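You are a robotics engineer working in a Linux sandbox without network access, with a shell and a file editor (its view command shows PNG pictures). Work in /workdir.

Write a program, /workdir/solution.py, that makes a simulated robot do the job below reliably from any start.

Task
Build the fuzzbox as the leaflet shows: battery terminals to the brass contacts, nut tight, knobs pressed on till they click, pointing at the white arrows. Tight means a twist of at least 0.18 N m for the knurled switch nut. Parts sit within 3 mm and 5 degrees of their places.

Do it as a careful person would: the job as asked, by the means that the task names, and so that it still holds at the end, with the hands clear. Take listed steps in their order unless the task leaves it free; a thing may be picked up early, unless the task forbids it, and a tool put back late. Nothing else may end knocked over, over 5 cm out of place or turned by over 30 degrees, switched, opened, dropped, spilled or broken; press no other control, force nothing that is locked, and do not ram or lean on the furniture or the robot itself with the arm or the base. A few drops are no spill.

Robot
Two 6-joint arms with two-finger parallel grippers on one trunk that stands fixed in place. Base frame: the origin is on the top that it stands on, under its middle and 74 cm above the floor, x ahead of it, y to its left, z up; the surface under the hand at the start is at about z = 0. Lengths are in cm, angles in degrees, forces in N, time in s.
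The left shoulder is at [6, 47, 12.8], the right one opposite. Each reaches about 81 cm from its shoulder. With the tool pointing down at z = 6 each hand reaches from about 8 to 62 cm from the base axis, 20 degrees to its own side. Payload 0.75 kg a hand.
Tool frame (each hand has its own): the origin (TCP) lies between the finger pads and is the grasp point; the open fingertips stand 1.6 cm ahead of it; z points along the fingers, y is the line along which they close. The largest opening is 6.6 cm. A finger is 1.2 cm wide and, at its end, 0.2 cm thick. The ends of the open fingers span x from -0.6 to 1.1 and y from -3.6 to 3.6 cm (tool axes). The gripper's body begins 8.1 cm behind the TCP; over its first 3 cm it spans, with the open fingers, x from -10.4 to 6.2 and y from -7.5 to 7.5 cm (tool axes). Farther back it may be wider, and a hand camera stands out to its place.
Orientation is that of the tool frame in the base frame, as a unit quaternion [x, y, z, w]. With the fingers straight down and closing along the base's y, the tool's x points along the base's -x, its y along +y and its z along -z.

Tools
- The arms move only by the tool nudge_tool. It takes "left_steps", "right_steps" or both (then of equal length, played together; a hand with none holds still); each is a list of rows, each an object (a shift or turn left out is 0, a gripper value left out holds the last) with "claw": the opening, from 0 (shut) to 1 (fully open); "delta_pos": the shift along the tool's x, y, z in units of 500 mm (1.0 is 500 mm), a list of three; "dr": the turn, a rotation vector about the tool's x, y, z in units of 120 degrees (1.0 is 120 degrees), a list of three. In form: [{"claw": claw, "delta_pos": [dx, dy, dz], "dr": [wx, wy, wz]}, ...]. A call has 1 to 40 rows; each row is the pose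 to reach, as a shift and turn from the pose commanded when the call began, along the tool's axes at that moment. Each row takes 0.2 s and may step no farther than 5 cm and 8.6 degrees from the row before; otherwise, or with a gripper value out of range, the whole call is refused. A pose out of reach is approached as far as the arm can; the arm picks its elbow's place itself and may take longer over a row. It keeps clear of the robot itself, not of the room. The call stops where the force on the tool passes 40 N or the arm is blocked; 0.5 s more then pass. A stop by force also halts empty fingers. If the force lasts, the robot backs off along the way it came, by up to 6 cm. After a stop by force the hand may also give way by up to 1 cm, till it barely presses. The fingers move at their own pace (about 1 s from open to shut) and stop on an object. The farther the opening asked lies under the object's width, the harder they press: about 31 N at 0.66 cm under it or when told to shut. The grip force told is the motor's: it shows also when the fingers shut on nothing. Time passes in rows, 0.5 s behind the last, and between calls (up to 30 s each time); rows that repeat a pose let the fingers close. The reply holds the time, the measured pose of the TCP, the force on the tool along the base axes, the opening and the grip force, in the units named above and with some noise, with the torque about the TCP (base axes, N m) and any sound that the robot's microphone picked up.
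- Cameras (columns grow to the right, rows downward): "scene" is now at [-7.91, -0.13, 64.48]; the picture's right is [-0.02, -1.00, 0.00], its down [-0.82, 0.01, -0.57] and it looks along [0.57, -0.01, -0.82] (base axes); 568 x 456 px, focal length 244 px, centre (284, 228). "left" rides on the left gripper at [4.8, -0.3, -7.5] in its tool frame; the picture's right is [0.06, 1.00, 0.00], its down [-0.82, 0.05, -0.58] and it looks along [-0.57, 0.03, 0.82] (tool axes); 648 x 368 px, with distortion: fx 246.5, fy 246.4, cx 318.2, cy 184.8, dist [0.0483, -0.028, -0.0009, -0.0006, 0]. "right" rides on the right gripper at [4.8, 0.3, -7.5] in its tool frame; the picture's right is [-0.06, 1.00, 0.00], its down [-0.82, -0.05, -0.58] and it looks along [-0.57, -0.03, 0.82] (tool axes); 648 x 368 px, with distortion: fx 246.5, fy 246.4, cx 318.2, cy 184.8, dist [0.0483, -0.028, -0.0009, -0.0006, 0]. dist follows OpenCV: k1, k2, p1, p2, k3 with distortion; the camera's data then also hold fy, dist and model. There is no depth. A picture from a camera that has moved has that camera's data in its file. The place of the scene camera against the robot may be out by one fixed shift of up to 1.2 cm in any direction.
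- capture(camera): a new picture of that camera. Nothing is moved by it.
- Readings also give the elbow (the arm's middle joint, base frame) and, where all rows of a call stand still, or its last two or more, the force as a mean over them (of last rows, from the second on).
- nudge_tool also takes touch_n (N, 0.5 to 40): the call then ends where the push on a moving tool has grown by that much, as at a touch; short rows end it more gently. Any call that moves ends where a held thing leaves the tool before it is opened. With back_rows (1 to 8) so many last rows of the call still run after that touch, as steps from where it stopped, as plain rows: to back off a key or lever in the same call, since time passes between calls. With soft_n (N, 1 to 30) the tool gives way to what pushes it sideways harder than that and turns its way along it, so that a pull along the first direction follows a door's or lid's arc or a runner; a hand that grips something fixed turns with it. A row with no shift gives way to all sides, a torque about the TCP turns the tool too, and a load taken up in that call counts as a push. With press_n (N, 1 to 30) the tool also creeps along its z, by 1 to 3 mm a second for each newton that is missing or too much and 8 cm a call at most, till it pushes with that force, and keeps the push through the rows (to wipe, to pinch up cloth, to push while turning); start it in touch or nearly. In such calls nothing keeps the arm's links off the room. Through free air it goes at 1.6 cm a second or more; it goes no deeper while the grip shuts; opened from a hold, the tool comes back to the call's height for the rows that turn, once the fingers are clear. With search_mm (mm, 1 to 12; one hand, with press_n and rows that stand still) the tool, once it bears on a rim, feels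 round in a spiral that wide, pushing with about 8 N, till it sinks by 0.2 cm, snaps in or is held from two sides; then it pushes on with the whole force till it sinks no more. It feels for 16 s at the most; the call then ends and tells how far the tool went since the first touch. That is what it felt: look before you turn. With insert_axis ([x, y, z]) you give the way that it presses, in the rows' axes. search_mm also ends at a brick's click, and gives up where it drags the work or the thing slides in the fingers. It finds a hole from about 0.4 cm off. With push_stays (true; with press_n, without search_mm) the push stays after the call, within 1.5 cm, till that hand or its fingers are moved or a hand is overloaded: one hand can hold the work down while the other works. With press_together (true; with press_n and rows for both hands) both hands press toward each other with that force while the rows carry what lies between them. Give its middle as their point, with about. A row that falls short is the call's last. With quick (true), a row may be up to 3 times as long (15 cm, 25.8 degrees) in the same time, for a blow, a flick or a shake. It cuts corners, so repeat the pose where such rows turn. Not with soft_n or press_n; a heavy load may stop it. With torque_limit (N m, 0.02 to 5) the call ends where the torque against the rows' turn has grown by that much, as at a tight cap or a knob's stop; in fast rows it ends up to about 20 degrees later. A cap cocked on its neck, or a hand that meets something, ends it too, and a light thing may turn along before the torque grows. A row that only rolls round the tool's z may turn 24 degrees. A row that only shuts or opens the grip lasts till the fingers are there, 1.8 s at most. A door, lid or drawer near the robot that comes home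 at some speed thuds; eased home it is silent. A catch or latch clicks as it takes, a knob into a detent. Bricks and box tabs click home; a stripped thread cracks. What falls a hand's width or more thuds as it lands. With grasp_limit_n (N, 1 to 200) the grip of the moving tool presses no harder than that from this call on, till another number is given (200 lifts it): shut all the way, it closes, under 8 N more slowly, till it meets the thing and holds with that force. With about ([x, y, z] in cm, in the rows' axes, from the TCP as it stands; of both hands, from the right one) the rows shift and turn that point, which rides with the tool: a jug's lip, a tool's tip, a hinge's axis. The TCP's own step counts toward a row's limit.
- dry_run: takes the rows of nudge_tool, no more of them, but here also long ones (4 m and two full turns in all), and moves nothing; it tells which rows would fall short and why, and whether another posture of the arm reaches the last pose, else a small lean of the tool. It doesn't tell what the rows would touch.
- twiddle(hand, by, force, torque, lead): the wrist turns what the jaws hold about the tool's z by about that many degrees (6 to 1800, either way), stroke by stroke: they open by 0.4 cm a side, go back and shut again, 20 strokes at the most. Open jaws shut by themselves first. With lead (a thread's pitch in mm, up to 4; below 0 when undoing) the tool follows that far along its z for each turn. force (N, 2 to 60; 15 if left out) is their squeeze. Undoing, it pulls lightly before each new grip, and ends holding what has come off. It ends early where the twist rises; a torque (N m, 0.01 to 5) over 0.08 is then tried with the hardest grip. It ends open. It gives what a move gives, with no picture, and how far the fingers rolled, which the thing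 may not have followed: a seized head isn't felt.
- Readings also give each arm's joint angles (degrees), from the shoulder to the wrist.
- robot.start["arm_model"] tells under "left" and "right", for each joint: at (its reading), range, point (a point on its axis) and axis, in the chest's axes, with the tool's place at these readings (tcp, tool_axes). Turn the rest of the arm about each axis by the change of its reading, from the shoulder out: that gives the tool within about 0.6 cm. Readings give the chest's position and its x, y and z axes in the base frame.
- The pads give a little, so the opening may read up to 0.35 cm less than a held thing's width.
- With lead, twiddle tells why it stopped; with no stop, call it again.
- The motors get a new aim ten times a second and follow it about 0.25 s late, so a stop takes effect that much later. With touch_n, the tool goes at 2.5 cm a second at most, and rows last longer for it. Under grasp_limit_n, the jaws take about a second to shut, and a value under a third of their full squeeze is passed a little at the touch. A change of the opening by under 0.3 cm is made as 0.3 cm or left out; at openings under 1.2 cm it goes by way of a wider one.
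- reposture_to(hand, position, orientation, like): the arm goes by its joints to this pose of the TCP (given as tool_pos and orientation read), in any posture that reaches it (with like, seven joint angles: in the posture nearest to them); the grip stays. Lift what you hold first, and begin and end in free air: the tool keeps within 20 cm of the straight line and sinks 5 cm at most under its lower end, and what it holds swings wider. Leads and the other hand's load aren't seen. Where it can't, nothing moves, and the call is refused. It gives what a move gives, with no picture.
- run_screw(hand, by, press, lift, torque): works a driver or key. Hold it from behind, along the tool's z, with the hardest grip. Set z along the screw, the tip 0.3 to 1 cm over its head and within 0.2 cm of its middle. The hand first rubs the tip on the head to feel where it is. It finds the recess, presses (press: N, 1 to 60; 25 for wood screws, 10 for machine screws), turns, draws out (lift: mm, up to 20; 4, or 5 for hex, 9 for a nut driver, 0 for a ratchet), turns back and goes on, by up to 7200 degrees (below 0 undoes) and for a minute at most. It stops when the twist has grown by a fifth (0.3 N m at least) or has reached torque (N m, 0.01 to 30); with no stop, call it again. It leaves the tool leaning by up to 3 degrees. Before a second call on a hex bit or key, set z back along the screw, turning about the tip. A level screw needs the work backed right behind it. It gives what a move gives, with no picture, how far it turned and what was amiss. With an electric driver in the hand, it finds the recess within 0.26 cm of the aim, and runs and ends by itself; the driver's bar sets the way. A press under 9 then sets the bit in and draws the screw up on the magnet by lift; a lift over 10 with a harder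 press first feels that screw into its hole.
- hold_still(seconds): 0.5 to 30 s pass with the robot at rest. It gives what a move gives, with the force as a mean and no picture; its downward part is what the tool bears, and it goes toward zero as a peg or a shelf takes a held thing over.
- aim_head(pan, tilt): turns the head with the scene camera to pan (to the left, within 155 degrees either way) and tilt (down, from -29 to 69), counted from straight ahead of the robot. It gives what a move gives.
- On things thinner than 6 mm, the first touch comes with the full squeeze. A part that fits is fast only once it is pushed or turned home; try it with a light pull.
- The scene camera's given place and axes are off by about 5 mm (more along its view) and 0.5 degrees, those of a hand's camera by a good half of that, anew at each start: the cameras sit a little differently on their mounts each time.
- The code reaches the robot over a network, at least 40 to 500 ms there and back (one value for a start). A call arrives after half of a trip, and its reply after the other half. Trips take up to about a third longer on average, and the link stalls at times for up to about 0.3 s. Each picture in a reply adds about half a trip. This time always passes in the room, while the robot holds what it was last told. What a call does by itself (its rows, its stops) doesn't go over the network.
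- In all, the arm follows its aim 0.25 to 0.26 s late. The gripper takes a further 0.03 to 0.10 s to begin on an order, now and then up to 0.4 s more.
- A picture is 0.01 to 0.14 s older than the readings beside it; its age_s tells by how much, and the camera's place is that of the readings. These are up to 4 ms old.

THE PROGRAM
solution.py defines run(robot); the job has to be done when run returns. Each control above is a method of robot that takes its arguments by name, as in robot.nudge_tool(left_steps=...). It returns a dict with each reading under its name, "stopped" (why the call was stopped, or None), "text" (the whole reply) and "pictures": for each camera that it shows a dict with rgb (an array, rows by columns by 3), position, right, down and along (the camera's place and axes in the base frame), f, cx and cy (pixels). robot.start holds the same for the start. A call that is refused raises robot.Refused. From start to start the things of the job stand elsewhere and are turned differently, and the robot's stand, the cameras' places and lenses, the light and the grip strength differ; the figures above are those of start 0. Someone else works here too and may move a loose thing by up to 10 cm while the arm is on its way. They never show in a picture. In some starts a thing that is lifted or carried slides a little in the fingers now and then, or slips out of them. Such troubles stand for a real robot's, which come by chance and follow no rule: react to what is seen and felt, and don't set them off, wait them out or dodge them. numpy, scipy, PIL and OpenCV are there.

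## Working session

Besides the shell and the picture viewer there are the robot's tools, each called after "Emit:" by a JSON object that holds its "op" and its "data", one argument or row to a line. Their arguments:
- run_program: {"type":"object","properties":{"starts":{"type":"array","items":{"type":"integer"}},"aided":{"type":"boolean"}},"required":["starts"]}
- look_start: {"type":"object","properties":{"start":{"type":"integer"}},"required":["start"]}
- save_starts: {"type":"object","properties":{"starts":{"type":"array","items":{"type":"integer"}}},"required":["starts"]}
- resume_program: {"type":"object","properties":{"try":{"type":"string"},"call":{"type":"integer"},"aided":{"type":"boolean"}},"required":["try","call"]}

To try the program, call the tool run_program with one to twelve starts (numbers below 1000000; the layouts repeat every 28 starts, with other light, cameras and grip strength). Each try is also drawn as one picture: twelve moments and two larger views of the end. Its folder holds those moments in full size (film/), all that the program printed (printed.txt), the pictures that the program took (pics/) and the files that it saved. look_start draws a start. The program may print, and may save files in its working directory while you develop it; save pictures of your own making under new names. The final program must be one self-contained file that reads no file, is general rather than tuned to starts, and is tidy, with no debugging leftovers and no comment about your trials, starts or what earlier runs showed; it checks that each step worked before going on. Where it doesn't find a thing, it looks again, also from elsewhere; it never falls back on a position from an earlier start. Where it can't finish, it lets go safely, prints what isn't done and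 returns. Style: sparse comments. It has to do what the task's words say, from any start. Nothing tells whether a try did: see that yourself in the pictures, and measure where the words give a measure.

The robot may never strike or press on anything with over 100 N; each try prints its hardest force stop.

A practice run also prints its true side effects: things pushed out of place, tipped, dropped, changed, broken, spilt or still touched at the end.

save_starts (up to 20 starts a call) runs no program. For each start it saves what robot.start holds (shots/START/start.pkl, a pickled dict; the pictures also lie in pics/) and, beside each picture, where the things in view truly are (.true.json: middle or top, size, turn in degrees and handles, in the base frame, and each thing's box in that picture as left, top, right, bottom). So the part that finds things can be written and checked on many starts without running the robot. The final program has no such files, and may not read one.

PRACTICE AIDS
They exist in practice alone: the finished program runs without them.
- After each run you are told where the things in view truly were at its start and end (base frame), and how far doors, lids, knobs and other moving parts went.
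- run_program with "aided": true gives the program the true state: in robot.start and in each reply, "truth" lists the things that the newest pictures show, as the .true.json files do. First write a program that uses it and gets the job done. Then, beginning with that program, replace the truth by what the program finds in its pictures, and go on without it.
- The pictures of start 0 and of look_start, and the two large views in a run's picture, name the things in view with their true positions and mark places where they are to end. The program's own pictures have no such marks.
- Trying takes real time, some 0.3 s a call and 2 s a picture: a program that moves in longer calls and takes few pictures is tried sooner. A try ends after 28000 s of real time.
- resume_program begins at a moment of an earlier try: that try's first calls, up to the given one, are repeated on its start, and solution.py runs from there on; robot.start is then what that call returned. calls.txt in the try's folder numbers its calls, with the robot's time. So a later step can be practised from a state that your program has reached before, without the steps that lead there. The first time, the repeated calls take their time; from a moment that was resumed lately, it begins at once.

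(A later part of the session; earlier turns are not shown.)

```bash
cd /workdir && wc -l src/*.py solution.py && ls && ls runs 2>/dev/null | tail -5; cat dev/build.py; cat dev/x13.py; cat dev/x15.py
```

```text
   107 src/1_geom.py
   216 src/2_models.py
   190 src/3_vision.py
   185 src/3b_plan.py
   130 src/4_belief.py
   258 src/5_arm.py
   339 src/6_job.py
   557 src/7_steps.py
  1982 solution.py
  3964 total
dev
pics
runs
shots
solution.py
src
src_old_ctx3
start0
tmp
052_start8
053_start3
053_start9
054_start3
054_start9
import glob,sys
src=''.join(open(f).read() for f in sorted(glob.glob('/workdir/src/[0-9]*.py')))
open('/workdir/dev/sol.py','w').write(src)
tail=sys.argv[1:]; extra=''
if tail:
    resume=None
    if ':' in tail[-1]:
        n,st,name=tail.pop().split(':'); resume=glob.glob(f'/workdir/runs/{int(n):03d}_start{st}/cp_{name}.pkl')[0]
    extra=f'\nRESUME={resume!r}\n'+''.join('\n\n'+open(f'/workdir/dev/{t}.py').read() for t in ['rec','hooks','cp']+tail)
open('/workdir/solution.py','w').write(src.rstrip()+'\n'+extra)
compile(src+extra,'solution.py','exec')
TABLE=[[('battery',.25)],[('circuit board',.5)],[('cover',.05)],[('nut',.5)],[('knob',.4)],[('knob',.0)],
       [('battery',.8)],[('circuit board',.0)],[('cover',.5)],[('nut',.0)],[('cover',.25)],[('circuit board',.22)]]
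def run(robot):
    robot=Rec(robot)
    try:
        j=fresh(robot); j.calibrate()
        def views(part,T):
            part.put(T,spread(.3,.3,.3,5,5,5))
            robot.note(kind='examine0',part=part.name,idx=j.parts.index(part),rough=T,all=[None if p.local is None else p.T for p in j.parts])
            mid=np.r_[apply(T,(0,0,part.size[2]/2))[:2],2.2]; arm=j.nearer_arm(mid); d=6+.7*part.size[0]
            for turn in (-100,100,0): j.look_at(arm,mid,d,arm.outward(mid)+turn,d/4-2.8,22)
            j.look_at(arm,mid,3.2,arm.outward(mid)+40,-.3); j.look_at(arm,mid,3.2,arm.outward(mid)-50,-.3)
        for part in (j.nut,j.knobs[0]):
            try:
                j.find(part); arm=j.nearer_arm(part.T[:3,3]); F=pose((0,0,part.size[2]),rot([180,0,0]))
                knobs=j.knobs; T=part.T; plan=None
                for extra in (0,40,-40,80):
                    part.put(flat(*T[:3,3],arm.outward(T[:3,3])+90+extra)@F,spread(.1,.1,.05,.3,.3,.3))
                    plan=j.plan_turn(part)
                    if plan: break
                for _ in range(2):
                    if not plan: break
                    arm,hold,grasp,goal=plan; here=part.T@grasp
                    j.travel(arm,backed(here,3),opening=hold.opening); arm.reach(backed(here,1.1)); arm.reach(here); arm.look()
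                    held=inv(arm.T)@part.T; arm.grip(0); part.put(held,np.zeros((6,6)),arm); part.hold=hold; arm.move(raised(arm.T,2)); arm.look()
                    part.origin=goal; j.put_down(part); views(part,grounded(part,goal,MAT_Z))
                    plan=j.plan_turn(part)
            except Trouble as t: print('trouble',t); j.clear_hands()
        j.clear_hands()
    except Exception:
        import traceback; print(traceback.format_exc())
    finally:
        robot.save(); open('dev.txt','w').write('\n'.join(_lines)+'\n')
        _bi.print('; '.join(l[:60] for l in _lines if l.startswith(('trouble','Trace','TURN'))))
```

```bash
cd /workdir && cat src/6_job.py
```

```text
# ---------------------------------------------------------------- the workplace

DECK = PLATE_TOP + COVER_HEIGHT
BODY = np.array([(x, y, -8.1) for x in np.linspace(-10.4, 6.2, 9) for y in np.linspace(-7.5, 7.5, 8)] + [(6.5, 0, -6)])


def gripper_points(opening):
    sections = np.array([finger_section(side, opening, z) for z in (1.7, 1, .2, -.6, -1.5, -2.5) for side in (1, -1)])
    roots = [(x, side * (opening / 2 + y), z) for side in (1, -1) for x in (-2.5, 2) for y, z in ((3, -3), (5, -5))]
    return np.vstack([*sections, *(sections[:, ::2] + sections[:, 1::2]) / 2, roots, BODY])


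def kit(belief):
    """The base and what goes on it, in the leaflet's order."""
    new, all_round = partial(Part, belief), range(0, 360, 8)
    return [new("base", base_model(), (16, 5.8, PIN_TOP), flat()),
            new("battery", battery_model(), (4.8, 2.6, 1.75), flat(BATTERY_X, 0, PLATE_TOP), 1.7, .6,
                [Hold(2.6, (.15, 0, .85))],
                [Hold(2.6, (.15, 0, .87), leans=all_round), Hold(4.8, (0, 0, .87), yaw=90, leans=all_round),
                 *[Hold(1.75, (.15, .5 * side, .87), roll=-90 * side) for side in (1, -1)]]),
            new("circuit board", board_model(), (11, 4.4, 2.9), flat(BOARD_X, 0, POST_TOP), 1, .3,
                [Hold(4.4, (0, 0, -.25)), Hold(1.6, (SHAFTS[1] - BOARD_X, 0, .95))],
                [Hold(.16, (0, 1.7 * side, .08), roll=-90 * side) for side in (1, -1)]),
            new("cover", cover_model(), (16, 5.8, COVER_HEIGHT), flat(0, 0, PLATE_TOP), 2.1, .25,
                [Hold(5.8, (0, 0, 2.1))],
                [hold for side in (1, -1) for hold in (Hold(COVER_HEIGHT, (0, 2.1 * side, 1.7), roll=-90 * side),
                                                       Hold(.2, (0, 2.8 * side, 1.7), roll=180))]),
            new("nut", nut_model(), (2.8, 2.8, 1.2), flat(SWITCH, 0, DECK + THREAD), 1.35, .5,
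                [Hold(2.8, (0, 0, .7))], [Hold(2.8, (0, 0, z), yaw=90, leans=all_round) for z in (.35, .85)]),
            *[new("knob", knob_model(), (2, 2, 1.7), flat(x, 0, DECK + .1), 1.22, .95,
                  [Hold(2, (0, 0, 1))], [Hold(2, (0, 0, .85), yaw=90, leans=all_round)]) for x in SHAFTS]]


def pointer_turn(view, T):
    """How far a knob's white line is turned from where the pose T has it."""
    turns = np.arange(-180, 180, 3)
    line = np.c_[np.zeros(8), np.linspace(.3, .75, 8), np.full(8, 1.7)]
    uv = np.array([view.project(apply(T @ flat(yaw=turn), line)) for turn in turns])
    return turns[(sample(view.image, uv).min(2) * view.shows(uv)).mean(1).argmax()]


def pointer_slant(view, T):
    """The same, finely, for a pose that is nearly right; None if the line isn't plainly seen."""
    along, across, turn = np.linspace(.15, .8, 14), np.linspace(-.34, .34, 35), 0
    for _ in range(3):
        uv = view.project(apply(T, np.stack(np.broadcast_arrays(across, along[:, None], 1.72), -1)))
        grey = sample(view.image, uv).min(2)
        white = np.maximum(grey - .35 * grey.max(1, keepdims=True) - .65 * np.percentile(grey, 20), 0)
        middles = white @ across / np.maximum(white.sum(1), 1e-6)
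        slope, aside = np.polyfit(along, middles, 1)
        T, turn = T @ flat(aside, yaw=-np.arctan(slope) / RAD), turn - np.arctan(slope) / RAD
    plain = np.std(middles - slope * along) < .015 and white.max(1).min() > 30 and abs(turn) < 15
    return turn if plain else None


class Bench:
    """The arms and the parts: where they are, and how the hands get about among them."""

    def __init__(self, robot):
        self.robot, self.belief = robot, Belief()
        self.arms = self.left, self.right = Arm(robot, "left", self.belief), Arm(robot, "right", self.belief)
        self.left.twin, self.right.twin = self.right, self.left
        self.base, self.battery, self.board, self.cover, self.nut, *self.knobs = self.parts = kit(self.belief)
        self.plan, self.far_edge, self.scene_shift, self.busy, self.turned = None, np.inf, np.zeros(2), None, 0.

    # ---- seeing

    def known(self, but=None):
        return [part for part in self.parts if part.local is not None and part is not but]

    def scene(self, but):
        return [(part.model, part.T) for part in self.known(but)]

    def held_by(self, arm):
        return next((part for part in self.parts if part.parent is arm), None)

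    def fit(self, view, part, turns=None):
        camera = view.arm.camera()
        view.T = camera.T
        return Fit(view, part.model, part.T, self.belief.covariance(camera.inverse() @ part.frame()), self.scene(but=part), turns)

    def track(self, view, part, least=20, share=.55):
        """Measures a part about where it is thought to be; tells whether it was there."""
        fit = self.fit(view, part, [0] if part.round else None)
        there = fit.count >= least * (.6 if fit.share > .9 else 1) and fit.share >= share and fit.surprise < 7
        if there:
            points = part in self.knobs and tilt(fit.T) < 30
            seen = inv(view.T) @ (self.pointing(view, fit.T) if points else fit.T)
            self.belief.update(view.arm.camera().inverse() @ part.frame(), gap(part.T, fit.T), fit.info)
            view.T = view.arm.camera().T
            if points:
                part.turn(wrap(heading(view.T @ seen) - heading(part.T)))
        return there

    def pointing(self, view, T):
        """A knob's pose, turned to its white line; on a shaft, its top is parallel to the cover."""
        top = inv(self.base.T) @ T @ flat(z=1.7)
        if norm(top[:3, 3] - np.array([(x, 0, DECK + 2) for x in SHAFTS])).min() < 1:
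            T = self.base.T @ flat(*top[:3, 3], heading(top)) @ flat(z=-1.7)
        return T @ flat(yaw=pointer_slant(view, T) or 0)

    def outermost(self):
        return next((part for part in (self.cover, self.board) if part.mounted), self.base)

    def track_pedal(self, view, least=30):
        parts = [self.base, self.board] if self.outermost() is self.board else [self.outermost()]
        return any([self.track(view, part, 50 if part is self.cover else least, .65) for part in parts])

    def locate_pedal(self, view):
        """Like track_pedal, allowing for it having been pushed."""
        for doubt in (.03, .3, 1):
            self.may_have_shifted(doubt)
            if self.track_pedal(view, 50):
                return True
        return False

    def may_have_shifted(self, doubt=.12):
        self.base.loosen(spread(doubt, doubt, 0, 0, 0, 7 * doubt))

    def see_fingers(self, view):
        arm = view.arm
        hand = self.belief.frame(arm.mount, arm.mount_error).inverse()
        view.T, view.free[:] = arm.camera().T, True
        fit = Fit(view, fingers_model(arm.opening), arm.T, self.belief.covariance(hand), turns=[0])
        if fit.count > 20 and fit.share > .7:
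            self.belief.update(hand, gap(arm.T, fit.T), fit.info)
        view.T = arm.camera().T
        view.hide_fingers(arm.T, arm.opening)

    def ground(self, xy):
        """The height of the table, the mat or the closed pedal."""
        on_pedal = self.cover.mounted & (abs((xy - self.base.T[:2, 3]) @ self.base.T[:2, :2]) < (7.5, 2.4)).all(-1)
        return np.where(on_pedal, self.base.T[2, 3] + DECK, MAT_Z * self.plan.mat[tuple(np.moveaxis(self.plan.cells(xy), -1, 0))])

    def rest_height(self, part):
        return MAT_Z + (1 if part is self.board else 0)

    def lay(self, part, xy, yaw, doubt=1., turn=5.):
        """Takes a part to be lying loose at about this place."""
        slant = 6 if part is self.cover else .4
        part.put(flat(*xy, self.rest_height(part), yaw), spread(doubt, doubt, .05 * slant + .04, slant, slant, turn))

    def spots(self, plan, part):
        """Where a plan may show a loose part; only a fallen one of its own colour is looked for on other things."""
        def claimed(xy):
            return any(other.distance([(*xy, other.T[2, 3] + .5)])[0] < .3 for other in self.known(but=part)
                       if other.size[0] >= part.size[0] and not isinstance(other.parent, Arm))
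        if part.upset and not part.round:
            return plan.spots(part.name, self.far_edge, 1.8)
        return [(xy, yaw) for xy, yaw in plan.spots(part.name, self.far_edge) if not claimed(xy)]

    def overview(self, level=1.1):
        for arm in self.arms:
            self.park(arm)
        view = View(self.robot.capture(camera="scene")["pictures"]["scene"])
        view.T[:2, 3] += self.scene_shift
        return Plan(view, MAT_Z + level)

    def spot_pedal(self):
        """Finds the pedal roughly, from above."""
        top = self.outermost()
        plan = self.overview(top.seat[2, 3] + (2.6 if top is self.cover else 1.1))
        spots = plan.spots(top.name, plan.far_edge())
        if not spots:
            raise Trouble("the pedal's base is not in sight")
        (xy, yaw), was = spots[0], -90 if self.base.local is None else heading(self.base.T)
        there = flat(*xy, MAT_Z + .32, was + wrap(2 * (yaw - was)) / 2) @ flat(-top.seat[0, 3])
        self.base.put(there, spread(1, 1, .12, .1, .1, 3))

    def survey(self):
        """Finds the loose parts roughly, from above."""
        self.plan = self.overview()
        self.far_edge = self.plan.far_edge()
        loose = [part for part in self.parts[1:] if part.parent is None]
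        for part in loose:
            part.local = None
        for part in sorted(loose, key=lambda part: -part.size[0]):
            spots = self.spots(self.plan, part)
            if part in self.knobs:
                spots = sorted(spots[:sum(knob.local is None for knob in self.knobs)], key=lambda spot: -spot[0][1])
            for xy, yaw in spots[:1]:
                self.lay(part, xy, yaw)

    def search(self, part):
        """Looks all round the pedal, with the hands' cameras, for places where a part may lie."""
        tried = []
        for y, x in product((0, 17, -17, 32), (5, -6, 13)):
            point = self.base.T[:3, 3] + (x, y, 0)
            arm = self.nearer_arm(point)
            view = self.look_at(arm, point, 18, arm.outward(point), -6)
            for xy in sightings(part, view, self.scene(but=part), self.ground)[:2]:
                if xy[0] < self.far_edge and all(norm(xy - other) > 2.5 for other in tried):
                    tried.append(xy)
                    yield xy

    def guesses(self, part, xy, yaw):
        """The places, headings and turns about them to try for a part that shows as a patch."""
        if part.long:
            return [(apply(flat(*xy, yaw=yaw), (x, 0, 0))[:2], yaw + turn, None) for x in (0, -3, 3) for turn in (0, 180)]
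        if part.round:
            return [(xy, yaw, [0])]
        return [(xy, yaw + turn, range(-40, 50, 10)) for turn in (0, 90, 180, 270)]

    def recognise(self, part):
        """Finds an upright loose part anywhere near where it was, whichever way it is turned."""
        top = apply(part.T, (0, 0, part.size[2]))
        arm = self.nearer_arm(top)
        yaw = arm.outward(top) / 2
        if part.long:
            yaw += wrap(2 * (heading(part.T) - yaw)) / 2
        view = self.look_at(arm, top, 9 if part.long else 7, yaw, part.size[0] / 2 - 2.5)
        was, fits = (part.T[:2, 3], heading(part.T)), []
        spots = self.spots(Plan(view, self.rest_height(part) + part.size[2] * .6), part)
        for spot in sorted(spots, key=lambda spot: norm(spot[0] - was[0]))[:2] + [was]:
            for xy, yaw, turns in self.guesses(part, *spot):
                self.lay(part, xy, yaw, 1 if part.long else .6, 8 if part.long else 90)
                fits.append(self.fit(view, part, turns))
            best = max(fits, key=lambda fit: fit.merit)
            if best.share > .75 and best.count > 25:
                break
        self.lay(part, best.T[:2, 3], heading(best.T), .5, 4)
        if part in self.knobs:
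            self.lay(part, best.T[:2, 3], heading(best.T) + pointer_turn(view, best.T), .5, 6)
        return self.track(view, part, 25)

    def examine(self, part):
        """Finds a part that may have fallen, from three sides."""
        near, part.upset = part.T[:2, 3], True
        middle = np.r_[near, self.ground(near) + 1.1]
        arm = self.nearer_arm(middle)
        distance, along = 6 + .7 * part.size[0], arm.outward(middle) + wrap(2 * (heading(part.T) - arm.outward(middle))) / 2
        views = [self.look_at(arm, middle, distance, along + turn, distance / 4 - 2.8, 22) for turn in (-100, 100, 0)]
        found = Fallen(part, views, self.scene(but=part), near, self.ground)
        vertices = part.vertices(found.T)
        sunk = (self.ground(vertices[:, :2]) - vertices[:, 2]).max()
        part.put(raised(found.T, max(sunk, 0)), spread(.1, .1, .1, 1.5, 1, 1))
        return found.merit > 35 and sunk < 1.3

    # ---- moving

    def clearance(self, hand, opening, but=None, loose_only=False, floor=0.):
        points = apply(hand, gripper_points(opening))
        if points[:, 2].min() < floor + .1:
            return -1
        others = [other for other in self.known(but) if not isinstance(other.parent, Arm)]
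        room = [other.room(points) for other in others
                if not (loose_only and self.base in (other, other.parent) and other not in self.knobs)]
        return min(room + [(self.far_edge + .5 * points[:, 2] - points[:, 0]).min()])

    def ceiling(self, start, end, radius, but=None):
        """The top of the tallest thing within radius of a level line."""
        line = np.linspace(start[:3, 3], end[:3, 3], 30)
        tops = [MAT_Z]
        for other in self.known(but):
            line[:, 2] = other.T[2, 3] + .5
            if not isinstance(other.parent, Arm) and other.distance(line).min() < radius:
                tops.append(other.corners()[:, 2].max())
            if other is self.base and norm(line - apply(other.T, (SWITCH, 0, .5))).min() < radius + 1.5:
                tops.append(other.T[2, 3] + BUTTON_TOP)
        return max(tops)

    def safe_levels(self, arm, start, goal):
        """The two poses, each raised till the hand and its load clear the things between them."""
        held = self.held_by(arm)
        points = gripper_points(arm.opening)
        if held:
            points = np.vstack([points, apply(inv(arm.T), held.corners())])
        turned = [points @ T[:3, :3].T for T in (start, goal)]
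        radius = max(norm(p[p[:, 2] < p[:, 2].min() + 2.5, :2]).max() for p in turned)
        level = self.ceiling(start, goal, max(5., radius + 1.5)) + 1.2
        for T in (start, goal):
            for _ in range(2):
                lift = level - apply(T, points)[:, 2].min()
                T = arm.leaned(raised(T, lift)) if lift > .1 else T
            yield T

    def travel(self, arm, goal, **options):
        """Up as far as the things on the way call for, across, and down to the goal."""
        self.take_turn(arm)
        ends = arm.T, goal
        arm.move(*[T for T, end in zip(self.safe_levels(arm, *ends), ends) if T[2, 3] > end[2, 3] + .3], goal, **options)

    def park(self, arm):
        side, empty = 1 if arm is self.left else -1, self.held_by(arm) is None
        home = hand_down((27, 35 * side, 20 if empty else 12), -30 * side)
        if norm(arm.T[:3, 3] - home[:3, 3]) > 4:
            self.busy = arm
            self.travel(arm, home, pace=1.3 if empty else 1)
        if self.busy is arm:
            self.busy = None

    def take_turn(self, arm):
        if self.busy not in (None, arm):
            self.park(self.busy)
        self.busy = arm

    def nearer_arm(self, point):
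        return min(self.arms, key=lambda arm: norm(point[:2] - arm.pivots[0, :2]))

    def look_at(self, arm, point, distance, yaw, back=-1., lean=0):
        out = arm.outward(point)
        for turn, pitch in [(yaw, lean), (yaw, 12), (yaw, -12), (out, 0), (out, 15), (out, 30), (out + 180, -15)]:
            hand = hand_down(point, turn, pitch) @ pose((back, 0, -distance))
            if arm.reaches(hand) and self.clearance(hand, FULLY_OPEN) > 1:
                self.take_turn(arm)
                self.travel(arm, hand)
                if arm.opening < FULLY_OPEN - .3:
                    arm.grip(FULLY_OPEN)
                return arm.look()
        raise Trouble(f"the {arm.side} hand can't get to look at {np.round(point)}")

    def calibrate(self):
        """Lets each hand see the base from several sides, then looks for the parts."""
        self.robot.aim_head(pan=3, tilt=57)
        self.spot_pedal()
        rough = self.base.T[:2, 3]
        for arm, side in ((self.right, 1), (self.left, -1)):
            seen = 0
            for yaw, pitch, distance in ((30, 20, 14), (-50, -15, 9), (0, 5, 9), (85, 20, 9)):
                hand = hand_down(self.base.T[:3, 3] + (0, -side, 1), side * yaw, pitch) @ pose((-1, 0, -distance))
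                if arm.reaches(hand):
                    self.take_turn(arm)
                    arm.move(hand)
                    view = arm.look()
                    self.see_fingers(view)
                    seen += self.track(view, self.base, 60)
            if seen < 2:
                raise Trouble(f"the {arm.side} hand doesn't see the base")
        self.scene_shift += self.base.T[:2, 3] - rough
        self.survey()

    def find_pedal(self, arm):
        """Finds the pedal anew, with the help of an empty hand."""
        self.spot_pedal()
        middle = apply(self.base.T, (0, 0, DECK))
        if not any(self.locate_pedal(self.look_at(arm, middle, 11, yaw)) for yaw in (0, arm.outward(middle))):
            raise Trouble("the pedal is not in sight")
```

```bash
cd /workdir && cat src/7_steps.py
```

```text
# ---------------------------------------------------------------- the job

NUT_GAP, STROKE, TIGHT = 4, 300, .3


class Job(Bench):

    # ---- picking

    def hand_for(self, part, height, grasp=None):
        """Where the hand is when its part is this high above its seat."""
        return raised(self.base.T @ part.seat, height) @ (inv(part.relative) if grasp is None else grasp)

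    def at_seat(self, part):
        return norm(self.offset(part)[:3]) < .8

    def room_to_take(self, part, hold, hand):
        floor = min(MAT_Z, part.corners()[:, 2].min())
        return min(self.clearance(T, hold.opening, part, self.at_seat(part), floor) for T in (hand, backed(hand, 2)))

    def plan_grasp(self, part):
        """The arm, hold and grasp that serve both for taking the part and for putting it on its seat."""
        options, nearer = [], self.nearer_arm(part.T[:3, 3])
        hold = part.holds[-1 if part.upset else 0]
        for yaw, lean, arm in product(range(0, 360, 15) if part.round else (0, 180), hold.leans, self.arms):
            grasp = hold.grasp(yaw, lean)
            here, there = part.T @ grasp, self.hand_for(part, 0, grasp)
            if part is self.nut:
                there = self.hand_for(part, 0, flat(yaw=-arm.wrist_roll(there)) @ grasp)
            rolls = [arm.wrist_roll(here), arm.wrist_roll(there)]
            options.append((abs(lean) / 10 + (norm(rolls) / 170) ** 2 + (arm is not nearer), arm, grasp, here, there))
        least, best = np.inf, None
        for cost, arm, grasp, here, there in sorted(options, key=lambda option: option[0]):
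            if cost >= least or tilt(part.T) > 45:
                break
            room = min(self.room_to_take(part, hold, here), self.clearance(there, hold.opening, part, True))
            cost += 6 * max(0, 1 - room) ** 2
            top = raised(there, BUTTON_TOP + 1 - part.seat[2, 3])
            if room > .1 and cost < least and all(arm.reaches(T) for T in (top, raised(here, 4), there, here)):
                least, best = cost, (arm, hold, grasp)
        return best

    def turn_options(self, part):
        """Holds and grasps for a part as it lies, each with a roll to leave it in; the nearest to upright first."""
        options, spins, up = [], [0], part.T[2, :3]
        if part.round:
            spins = -np.arctan2(up[0], up[1]) / RAD + np.arange(0, 180, 30 if abs(up[2]) > .8 else 180)
        rolls = [(side * roll, roll) for roll in (0, 15, 30, 45, 90, 104) for side in (1, -1) if roll < 50 or tilt(part.T) > 150]
        for spin in (flat(yaw=spin) for spin in spins):
            lying = np.arctan2(*(part.T @ spin)[2, 1:3]) / RAD
            goals = [(grounded(part, pose(R=rot([roll, 0, 0])) @ inv(spin) @ flat(z=-part.size[2] / 2), MAT_Z), cost)
                     for roll, cost in rolls + [(lying, 300)]]
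            for hold in [*part.holds, *part.spare_holds]:
                for grasp in (spin @ hold.grasp(yaw, lean) for yaw in (0, 180) for lean in hold.leans):
                    here = part.T @ grasp
                    room = self.room_to_take(part, hold, here) if tilt(here) > 125 else -1
                    for goal, cost in goals if room > .1 else []:
                        height = min(apply(T, BODY)[:, 2].min() - MAT_Z for T in (here, goal @ grasp))
                        cost += 30 * max(0, 1 - room) + 15 * max(0, 2.5 - height) - (tilt(here) + tilt(goal @ grasp)) / 20
                        if height > .7 and apply(goal @ grasp, gripper_points(hold.wide))[:, 2].min() > MAT_Z + .1:
                            options.append((cost, hold, grasp, goal))
        return [option[1:] for option in sorted(options, key=lambda option: option[0])]

    def plan_turn(self, part):
        """The arm, hold, grasp and goal that leave a part on a free place, and as near upright as can be."""
        places = [(T, 4 * max(0, 4.5 - room) + norm(T[:2, 3] - part.T[:2, 3]) / 8) for T, room in self.plan.free_places(part) if room > 1]
        for hold, grasp, goal in self.turn_options(part):
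            here = part.T @ grasp
            for arm in sorted(self.arms, key=lambda arm: norm(here[:3, 3] - arm.pivots[0])):
                if arm.reaches(here) and arm.reaches(raised(here, 6)):
                    costs = [cost + norm(gap(here, T @ goal @ grasp)[3:]) / 40 for T, cost in places]
                    for i in np.argsort(costs)[:60]:
                        there = places[i][0] @ goal @ grasp
                        if (all(self.clearance(T, hold.wide, part) > 1 and arm.reaches(T) for T in (there, backed(there, 6)))
                                and arm.reaches(raised(there, 7))):
                            return arm, hold, grasp, places[i][0] @ goal

    def find(self, part):
        """Finds a loose part: where it was, on its seat, where it shows from above, or anywhere round the pedal."""
        if part.upset and part in self.knobs:  # they look alike, so any loose one may be the one that fell
            for knob in self.knobs:
                knob.upset = True
        if part.local is not None and not part.upset and self.recognise(part):
            return
        if part.upset and part.round and self.find_on_seat(part):
            return
        self.survey()
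        if part.local is not None:
            rough = part.T
            for way in (self.examine, self.recognise) if part.upset else (self.recognise, self.examine):
                self.lay(part, rough[:2, 3], heading(rough))
                if way(part):
                    return
        part.lose()
        for xy in self.search(part):
            self.lay(part, xy, 0)
            if self.examine(part):
                return
            part.lose()
        part.upset = True
        raise Trouble(f"the {part.name} is not in sight")

    def find_on_seat(self, part):
        part.put(part.seat, spread(.3, .3, .6, 5, 5, 5), self.base)
        top = apply(part.T, (0, 0, part.size[2]))
        for yaw in (30, -30):
            view = self.look_at(self.nearer_arm(top), top, 8, yaw)
            if self.locate_pedal(view) and self.track(view, part, 25, .7):
                return True
        part.lose()

    def take(self, part, arm, hold, grasp):
        """Closes a hand on a part where it lies."""
        self.travel(arm, backed(part.T @ grasp, min(3.5, part.size[2] - hold.point[2] + 1.8)), opening=hold.opening)
        self.expect(arm.look(), part, .5)
        arm.reach(backed(part.T @ grasp, 1.1), across=.2, along=.4, tries=2)
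        arm.reach(part.T @ grasp)
        self.expect(arm.look(), part, .4)
        held = inv(arm.T) @ part.T
        if part.parent is None:
            part.origin = part.T
        arm.grip(0)
        if not hold.least < arm.opening < hold.width + .5:
            arm.grip(hold.opening)
            raise Trouble(f"the {part.name} is not in the hand")
        held[1, 3] -= apply(held, hold.point)[1]
        part.put(held, np.zeros((6, 6)), arm)
        part.hold, arm.clicked = hold, False
        self.may_have_slid(part)

    def expect(self, view, part, share):
        if self.track(view, part, share=share):
            return
        part.loosen(spread(.4, .4, .2, 2, 2, 3))
        if not self.track(view, part, 30, .7):
            part.lose()
            raise Trouble(f"the {part.name} is not where it was")

    def pick(self, part, arm, hold, grasp):
        lift = 2 + (part.entry if norm(self.offset(part)[:3]) < 3 else 0)
        self.take(part, arm, hold, grasp)
        arm.move(raised(arm.T, lift))
        self.check_hold(part)

    def fetch(self, part):
        """Picks a part up fit for its seat; one that lies badly is first set straight, or its neighbour moved."""
        for _ in range(5):
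            if part.parent is None:
                self.find(part)
            plan = self.plan_grasp(part)
            if plan:
                return self.pick(part, *plan)
            if not self.set_straight(part):
                self.move_neighbour(part)
        raise Trouble(f"the {part.name} doesn't come to lie upright")

    def set_straight(self, part):
        self.plan = self.overview()
        plan = self.plan_turn(part)
        if plan:
            self.pick(part, *plan[:3])
            part.origin = plan[3]
            self.put_down(part)
        return bool(plan)

    def move_neighbour(self, part):
        loose = [other for other in self.known(but=part)[1:] if other.parent is None]
        for other in sorted(loose, key=lambda other: other.distance(part.vertices()).min())[:1]:
            self.find(other)
            if self.set_straight(other):
                return
        raise Trouble(f"no way to take the {part.name}")

    def put_down(self, part):
        arm = part.parent
        there = part.origin @ inv(part.relative)
        if self.at_seat(part) or norm(gap(arm.T, there) / [1, 1, 9, 10, 10, 10]) > 1:
            self.travel(arm, raised(there, 2.5))
        arm.move(raised(there, .6), sinking=True)
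        arm.move(there, touching=True)
        under = np.sign(arm.T[2, 1]) * (abs(arm.T[2, 1]) > .5)
        borne = under and tilt(part.T) < 60
        arm.grip(part.hold.wide if under else part.hold.opening)
        part.lose()
        part.upset = True
        if borne:  # it rests on the lower finger, which has to be tipped for it to slide off
            tip = pose((0, -under * arm.opening / 2, 1.7))
            tipped = arm.T @ tip @ pose(R=rot([25 * under, 0, 0])) @ inv(tip)
            arm.move(tipped, pose(-3 * unit(arm.T[:3, 2] * [1, 1, 0])) @ tipped)
        arm.move(backed(arm.T, 6))

    def may_have_slid(self, part, far=1):
        A = adjoint(inv(pose(PAD)) @ part.relative)
        part.loosen(A @ spread(.12 * far, .04, .12 * far, .7, 2.5 * far, 3 if part.round else .7) @ A.T)

    def check_hold(self, part):
        """Sees how a part sits in the hand; gives the view."""
        arm = part.parent
        if arm.opening < part.hold.least:
            raise Trouble(f"the {part.name} has slipped out")
        view = arm.look()
        for far in (1, 4):
            self.may_have_slid(part, far)
            if self.track(view, part, 16, .36) and apply(part.relative, part.hold.point)[2] < PAD[2] + .65:
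                return view
        raise Trouble(f"the {part.name} sits badly in the hand")

    # ---- placing

    def offset(self, part):
        return gap(self.base.T @ part.seat, part.T)

    def lookout(self, part):
        """A pose above the seat from which the hand sees the pedal past its load."""
        arm, low = part.parent, self.hand_for(part, part.entry)
        above = next(self.safe_levels(arm, low, low))
        if not part.long:
            return above
        shifts = [pose(self.base.T[:3, :3] @ (x, y, 0)) @ above for x in (-2, 2, 0) for y in (7, -7)]
        return min(shifts, key=lambda T: norm(T[:3, 3] - arm.pivots[0]) + 100 * (T[0, 3] < 18 or not arm.reaches(T)))

    def bring(self, part):
        arm = part.parent
        self.travel(arm, self.lookout(part))
        if not self.locate_pedal(self.check_hold(part)):
            self.find_pedal(arm.twin)
            self.travel(arm, self.lookout(part))
            if not self.locate_pedal(self.check_hold(part)):
                raise Trouble("the pedal is not in sight")
        low = self.hand_for(part, part.entry)
        arm.move(next(self.safe_levels(arm, low, low)))

    def sink(self, part, floor):
        """Takes a held part down in short steps, till it bears on something."""
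        arm, height = part.parent, self.offset(part)[2]
        while height > floor:
            height = max(floor, height - .5)
            arm.move(self.hand_for(part, height), touching=True, pushes=(0, 0))
            if arm.force[2] > 8 or self.offset(part)[2] > height + .4:
                return

    def lower(self, part):
        """Sets a held part on its seat, rubbing it to and fro where it catches; tells whether it got there."""
        arm, floor = part.parent, .55 if part in self.knobs else -.6
        arm.reach(self.hand_for(part, part.entry + .45), across=.08, along=.25)
        self.sink(part, floor)
        for side, y in (-1, 0), (1, .18), (-1, -.18), (1, .36), (-1, -.36):
            height = self.offset(part)[2]
            if height < part.slack - .1:
                break
            hand = self.hand_for(part, height - .1)
            sweep = [pose(self.base.T[:3, :3] @ (side * x, y, 0)) @ hand for x in (0, .15, .3, .15, 0, -.15, -.3, -.15, 0)]
            arm.move(*sweep, touching=True)
            if self.offset(part)[2] < height - .15:
                self.sink(part, floor)
        if part in self.knobs and arm.clicked:
            return True
        self.may_have_shifted()
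        self.track_pedal(self.check_hold(part))
        miss = self.offset(part)
        return miss[2] < part.slack and norm(miss[3:5]) < (6 if part.round else 3.5)

    def insert(self, part):
        arm = part.parent
        arm.move(self.hand_for(part, part.entry + 1), sinking=True)
        for _ in range(3):
            view = self.check_hold(part)
            if not self.track_pedal(view) and self.cover.mounted and not self.locate_pedal(view):
                raise Trouble("the pedal is not in sight")
            if self.lower(part):
                return
            arm.move(raised(arm.T, part.entry + .9 - self.offset(part)[2]))
        raise Trouble(f"the {part.name} doesn't go in")

    def let_go(self, part):
        """Leaves a part on the pedal and takes the hand up."""
        arm, local = part.parent, inv(self.base.T) @ part.T
        arm.grip(part.hold.opening)
        part.put(local, spread(.1, .1, .15, 2, 2, 2), self.base)
        part.mounted |= part in self.knobs and arm.clicked
        arm.move(raised(arm.T, 3.5))
        self.may_have_shifted(.05)
        return arm.look()

    def confirm(self, view, part):
        """Checks that a part sits in its place, and takes it as a piece of the pedal from then on."""
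        self.track_pedal(view)
        if not self.track(view, part):
            part.lose()
            part.upset = True
            raise Trouble(f"the {part.name} is not on the pedal")
        miss = self.offset(part)
        if norm(miss[:2]) > .4 or miss[2] > (.6 if part.round else part.slack + .15) or norm(miss[3:5]) > (8 if part.round else 4):
            raise Trouble(f"the {part.name} sits askew")
        if part.long:
            self.may_have_shifted()
            part.put(part.seat, spread(.03, .03, .03, .15, .1, .2), self.base)
        part.mounted = part not in self.knobs
        self.track_pedal(view)

    def present(self, part):
        """Brings a part, from wherever it is, down onto its seat."""
        self.fetch(part)
        if part is self.nut:
            part.seat = part.seat @ flat(yaw=-part.parent.wrist_roll(self.hand_for(part, 0)))
        self.bring(part)
        self.insert(part)

    def mount(self, part):
        self.present(part)
        self.confirm(self.let_go(part), part)

    def press_with_tips(self, arm, part):
        """Pushes a part onto its seat with shut fingertips, ever harder, up to about 30 N or till it clicks."""
        tips = pose(apply(self.base.T @ part.seat, (0, 0, part.size[2])), arm.T[:3, :3]) @ pose((-.37, 0, -1.7))
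        arm.move(raised(tips, 1.7), opening=0)
        arm.reach(raised(tips, .9))
        arm.clicked = False
        for push in (1.4, 2, 2.6, 3.1):
            if not arm.pulse(tips, push) or arm.clicked:
                break
        missed = arm.T[2, 3] < tips[2, 3] - .5
        arm.move(raised(tips, 3.5), opening=part.hold.opening)
        if missed:
            raise Trouble(f"the fingertips miss the {part.name}")
        return arm.look()

    def press_battery(self):
        """The battery sits tight between its contacts and the tray's end, and has to be pushed down."""
        top = apply(self.battery.T, (0, 0, self.battery.size[2]))
        arm = self.busy or self.nearer_arm(top)
        if not self.locate_pedal(self.look_at(arm, top, 6, heading(arm.T) - 180)):
            self.find_pedal(arm)
        view = self.press_with_tips(arm, self.battery)
        self.battery.put(self.battery.seat, spread(.1, .1, .3, 2, 2, 2), self.base)
        if not (self.locate_pedal(view) and self.track(view, self.battery)) or self.offset(self.battery)[2] > .3:
            raise Trouble("the battery is not down in its tray")

    # ---- the nut

    def steady(self, arm):
        """Sets shut fingertips on the far end of the cover, so that the pedal can't spin."""
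        if not self.locate_pedal(self.look_at(arm, apply(self.base.T, (-3, 0, DECK)), 8, heading(self.base.T))):
            self.find_pedal(arm)
        tips = self.base.T @ hand_down((-7, -1.3, DECK), -8, 55) @ pose((-.87, 0, -1.7))
        arm.move(raised(tips, 3), opening=0)
        arm.reach(raised(tips, .8))
        self.hold_down(arm, tips)
        if abs(arm.T[2, 3] - tips[2, 3]) > .5:
            raise Trouble("the hand misses the cover")
        self.busy = None

    def hold_down(self, arm, tips):
        arm.move(raised(tips, -.2), touching=True, pushes=(0, .5, 1, 1.5))

    def switch(self):
        return apply(self.base.T, (SWITCH, 0, DECK))

    def round_nut(self, arm, roll, height, inset=0.):
        """The hand's pose round the switch, with the fingertips this high above the cover."""
        return hand_down(self.switch() + (0, 0, height + 1.7), arm.outward(self.switch()) + roll) @ pose((-inset, 0, 0))

    def regrip_nut(self, arm, inset):
        """Winds the wrist back and grips the nut, this far from the wrist's axis toward the middle of the pads."""
        arm.grip(NUT_GAP)
        arm.roll(arm.wrist_roll(arm.T) - STROKE / 2)
        if arm.adrift:
            arm.resync()
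        if not self.locate_pedal(arm.look()):
            raise Trouble("the pedal is not in sight")
        height = .45 + .7 * max(0, THREAD - PITCH * self.turned / 360)
        arm.reach(self.round_nut(arm, STROKE / 2, height, inset), across=.13, along=.2)
        arm.grip(0)
        self.check_nut(arm)

    def check_nut(self, arm):
        if abs(arm.opening - 2.6) > .22:
            raise Trouble("the nut is not between the fingers")

    def run_down(self, arm):
        """Turns the nut stroke by stroke, till it meets resistance."""
        for _ in range(15):
            self.regrip_nut(arm, .1)
            far_to_go = self.turned + 2 * STROKE < 360 * THREAD / PITCH
            if self.turned < 3 * STROKE:
                arm.move(raised(arm.T, -.15), touching=True)
            stopped = arm.roll(STROKE, 20 if far_to_go else 10, torque_limit=.14)
            self.check_nut(arm)
            self.turned += STROKE / 2 - arm.wrist_roll(arm.T)
            if stopped:
                return
        raise Trouble("the nut doesn't take the thread")

    def snug_up(self, arm):
        """Turns the nut by a few degrees at a time; tells whether it got tight."""
        self.regrip_nut(arm, .25)
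        twists = [0]
        while min(twists[-2:]) < TIGHT and arm.wrist_roll(arm.T) > STROKE / 2 - 70:
            arm.roll(8 if twists[-1] < .12 else 4 if twists[-1] < TIGHT else 2)
            self.check_nut(arm)
            twists.append(arm.twist)
        return min(twists[-2:]) >= TIGHT

    def tighten(self):
        arm = self.nearer_arm(self.switch())
        self.steady(arm.twin)
        self.travel(arm, self.round_nut(arm, 0, 2.6), opening=NUT_GAP)
        self.may_have_shifted()
        if not self.locate_pedal(arm.look()):
            raise Trouble("the pedal is not in sight")
        arm.reach(self.round_nut(arm, 0, 1))
        for _ in range(4):
            self.run_down(arm)
            self.hold_down(arm.twin, arm.twin.T)
            if self.snug_up(arm):
                break
        else:
            raise Trouble("the nut doesn't get tight")
        self.empty(arm)
        self.empty(arm.twin)
        self.park(arm.twin)
        self.nut.put(flat(SWITCH, 0, DECK), spread(.03, .03, .3, .3, .3, 1), self.base)
        view = self.look_at(arm, self.switch(), 8, 0)
        if self.locate_pedal(view) and self.track(view, self.nut) and self.nut.relative[2, 3] > DECK + .65:
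            raise Trouble("the nut binds before it is down")

    # ---- the knobs

    def press_in_grip(self, knob):
        """Pushes a knob down its shaft ever harder, keeping it pointed at its arrow, till it clicks or slides in the grip."""
        arm, push = knob.parent, 0
        start, shaft, height, held = arm.T, pose(knob.T[:3, 3]), self.offset(knob)[2], knob.relative[2, 3]
        for _ in range(14):
            if arm.clicked or push > 3 or knob.relative[2, 3] < held - .2:
                return
            askew = self.offset(knob)[5]
            turn = wrap(heading(arm.T) - heading(start)) - askew * (abs(askew) > .6)
            hand = shaft @ flat(yaw=turn) @ inv(shaft) @ start
            if abs(askew) < 1.3:
                push += .6
                arm.pulse(raised(hand, -height), push)
            else:
                arm.move(raised(hand, -height * (push > 0)), touching=True)
            if not arm.clicked:
                self.track_pedal(self.check_hold(knob))

    def regrip_knob(self, knob):
        plan = self.plan_grasp(knob)
        if not plan:
            raise Trouble("no way to take the knob")
        self.take(knob, *plan)

    def press_on(self, knob):
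        if knob.mounted:
            return
        if knob.parent is self.base and self.at_seat(knob):
            self.regrip_knob(knob)
        else:
            self.present(knob)
        arm = knob.parent
        self.press_in_grip(knob)
        view = self.let_go(knob)
        if not arm.clicked:
            self.confirm(view, knob)
            view = self.press_with_tips(arm, knob)
        knob.mounted = True
        self.track_pedal(view)
        self.track(view, knob)

    def sees_pointer(self, view, knob):
        knob.loosen(spread(.05, .05, .05, .5, .5, 4))
        return self.track(view, knob, 16, .36) and pointer_slant(view, knob.T) is not None

    def turn_knob(self, knob):
        """Turns a knob on its shaft, in small steps, till its line meets the arrow."""
        self.regrip_knob(knob)
        arm, way = knob.parent, np.sign(self.offset(knob)[5])
        for _ in range(12):
            view = arm.look()
            if not (self.sees_pointer(view, knob) and self.locate_pedal(view)) or way * self.offset(knob)[5] < .6:
                break
            arm.roll(way * np.clip(abs(self.offset(knob)[5]), 1.5, 6))
        self.let_go(knob)

    def point_knobs(self):
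        """Looks where the knobs point, and turns those that miss their arrows."""
        unchecked = set(self.knobs)
        for look, yaw in enumerate((0, 25, -25) * 3):
            middle = apply(self.base.T, (SHAFTS[1], 0, DECK + 1.8))
            view = self.look_at(self.busy or self.nearer_arm(middle), middle, 4, heading(self.base.T) + 90 + yaw)
            seen = [knob for knob in self.knobs if knob in unchecked and self.locate_pedal(view) and self.sees_pointer(view, knob)]
            for knob in seen:
                if abs(self.offset(knob)[5]) < 2 + look / 6:
                    unchecked.remove(knob)
                else:
                    self.turn_knob(knob)
            if not unchecked:
                return
        raise Trouble("a knob doesn't point at its arrow")

    # ---- the whole

    def empty(self, arm):
        part = self.held_by(arm)
        if part:
            arm.read(self.robot.hold_still(seconds=1))
        if part and arm.opening < part.hold.least:
            part.lose()
            part.upset = True
        elif part and self.at_seat(part):
            self.let_go(part)
        elif part:
            self.put_down(part)
        elif self.clearance(arm.T, arm.opening) < .5:
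            if arm.opening > .5:
                arm.grip(min(FULLY_OPEN, arm.opening + 1.4))
            arm.move(backed(arm.T, 3))

    def clear_hands(self):
        """Empties the hands and takes them away."""
        for step, arm in product((self.empty, self.park), self.arms):
            for _ in range(3):
                with suppress(Trouble, self.robot.Refused):
                    step(arm)
                    break

    def attempt(self, step, *parts):
        for tries_left in range(7, -1, -1):
            try:
                return step(*parts)
            except (Trouble, self.robot.Refused, np.linalg.LinAlgError):
                if not tries_left:
                    raise
                self.clear_hands()

    def steps(self):
        return [("finding the pedal's base", self.calibrate),
                ("setting the battery in", self.mount, self.battery),
                ("pressing the battery down", self.press_battery),
                ("fitting the circuit board", self.mount, self.board),
                ("fitting the cover", self.mount, self.cover),
                ("setting the nut on", self.mount, self.nut),
                ("tightening the nut", self.tighten),
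                *[(f"pressing knob {i} on", self.press_on, knob) for i, knob in enumerate(self.knobs, 1)],
                ("pointing the knobs at the arrows", self.point_knobs)]


def run(robot):
    job = Job(robot)
    steps = job.steps()
    try:
        while steps:
            job.attempt(*steps[0][1:])
            steps.pop(0)
    except Exception as error:
        print(f"Stopped: {error}. Not done: {', '.join(step[0] for step in steps)}.")
    job.clear_hands()
```

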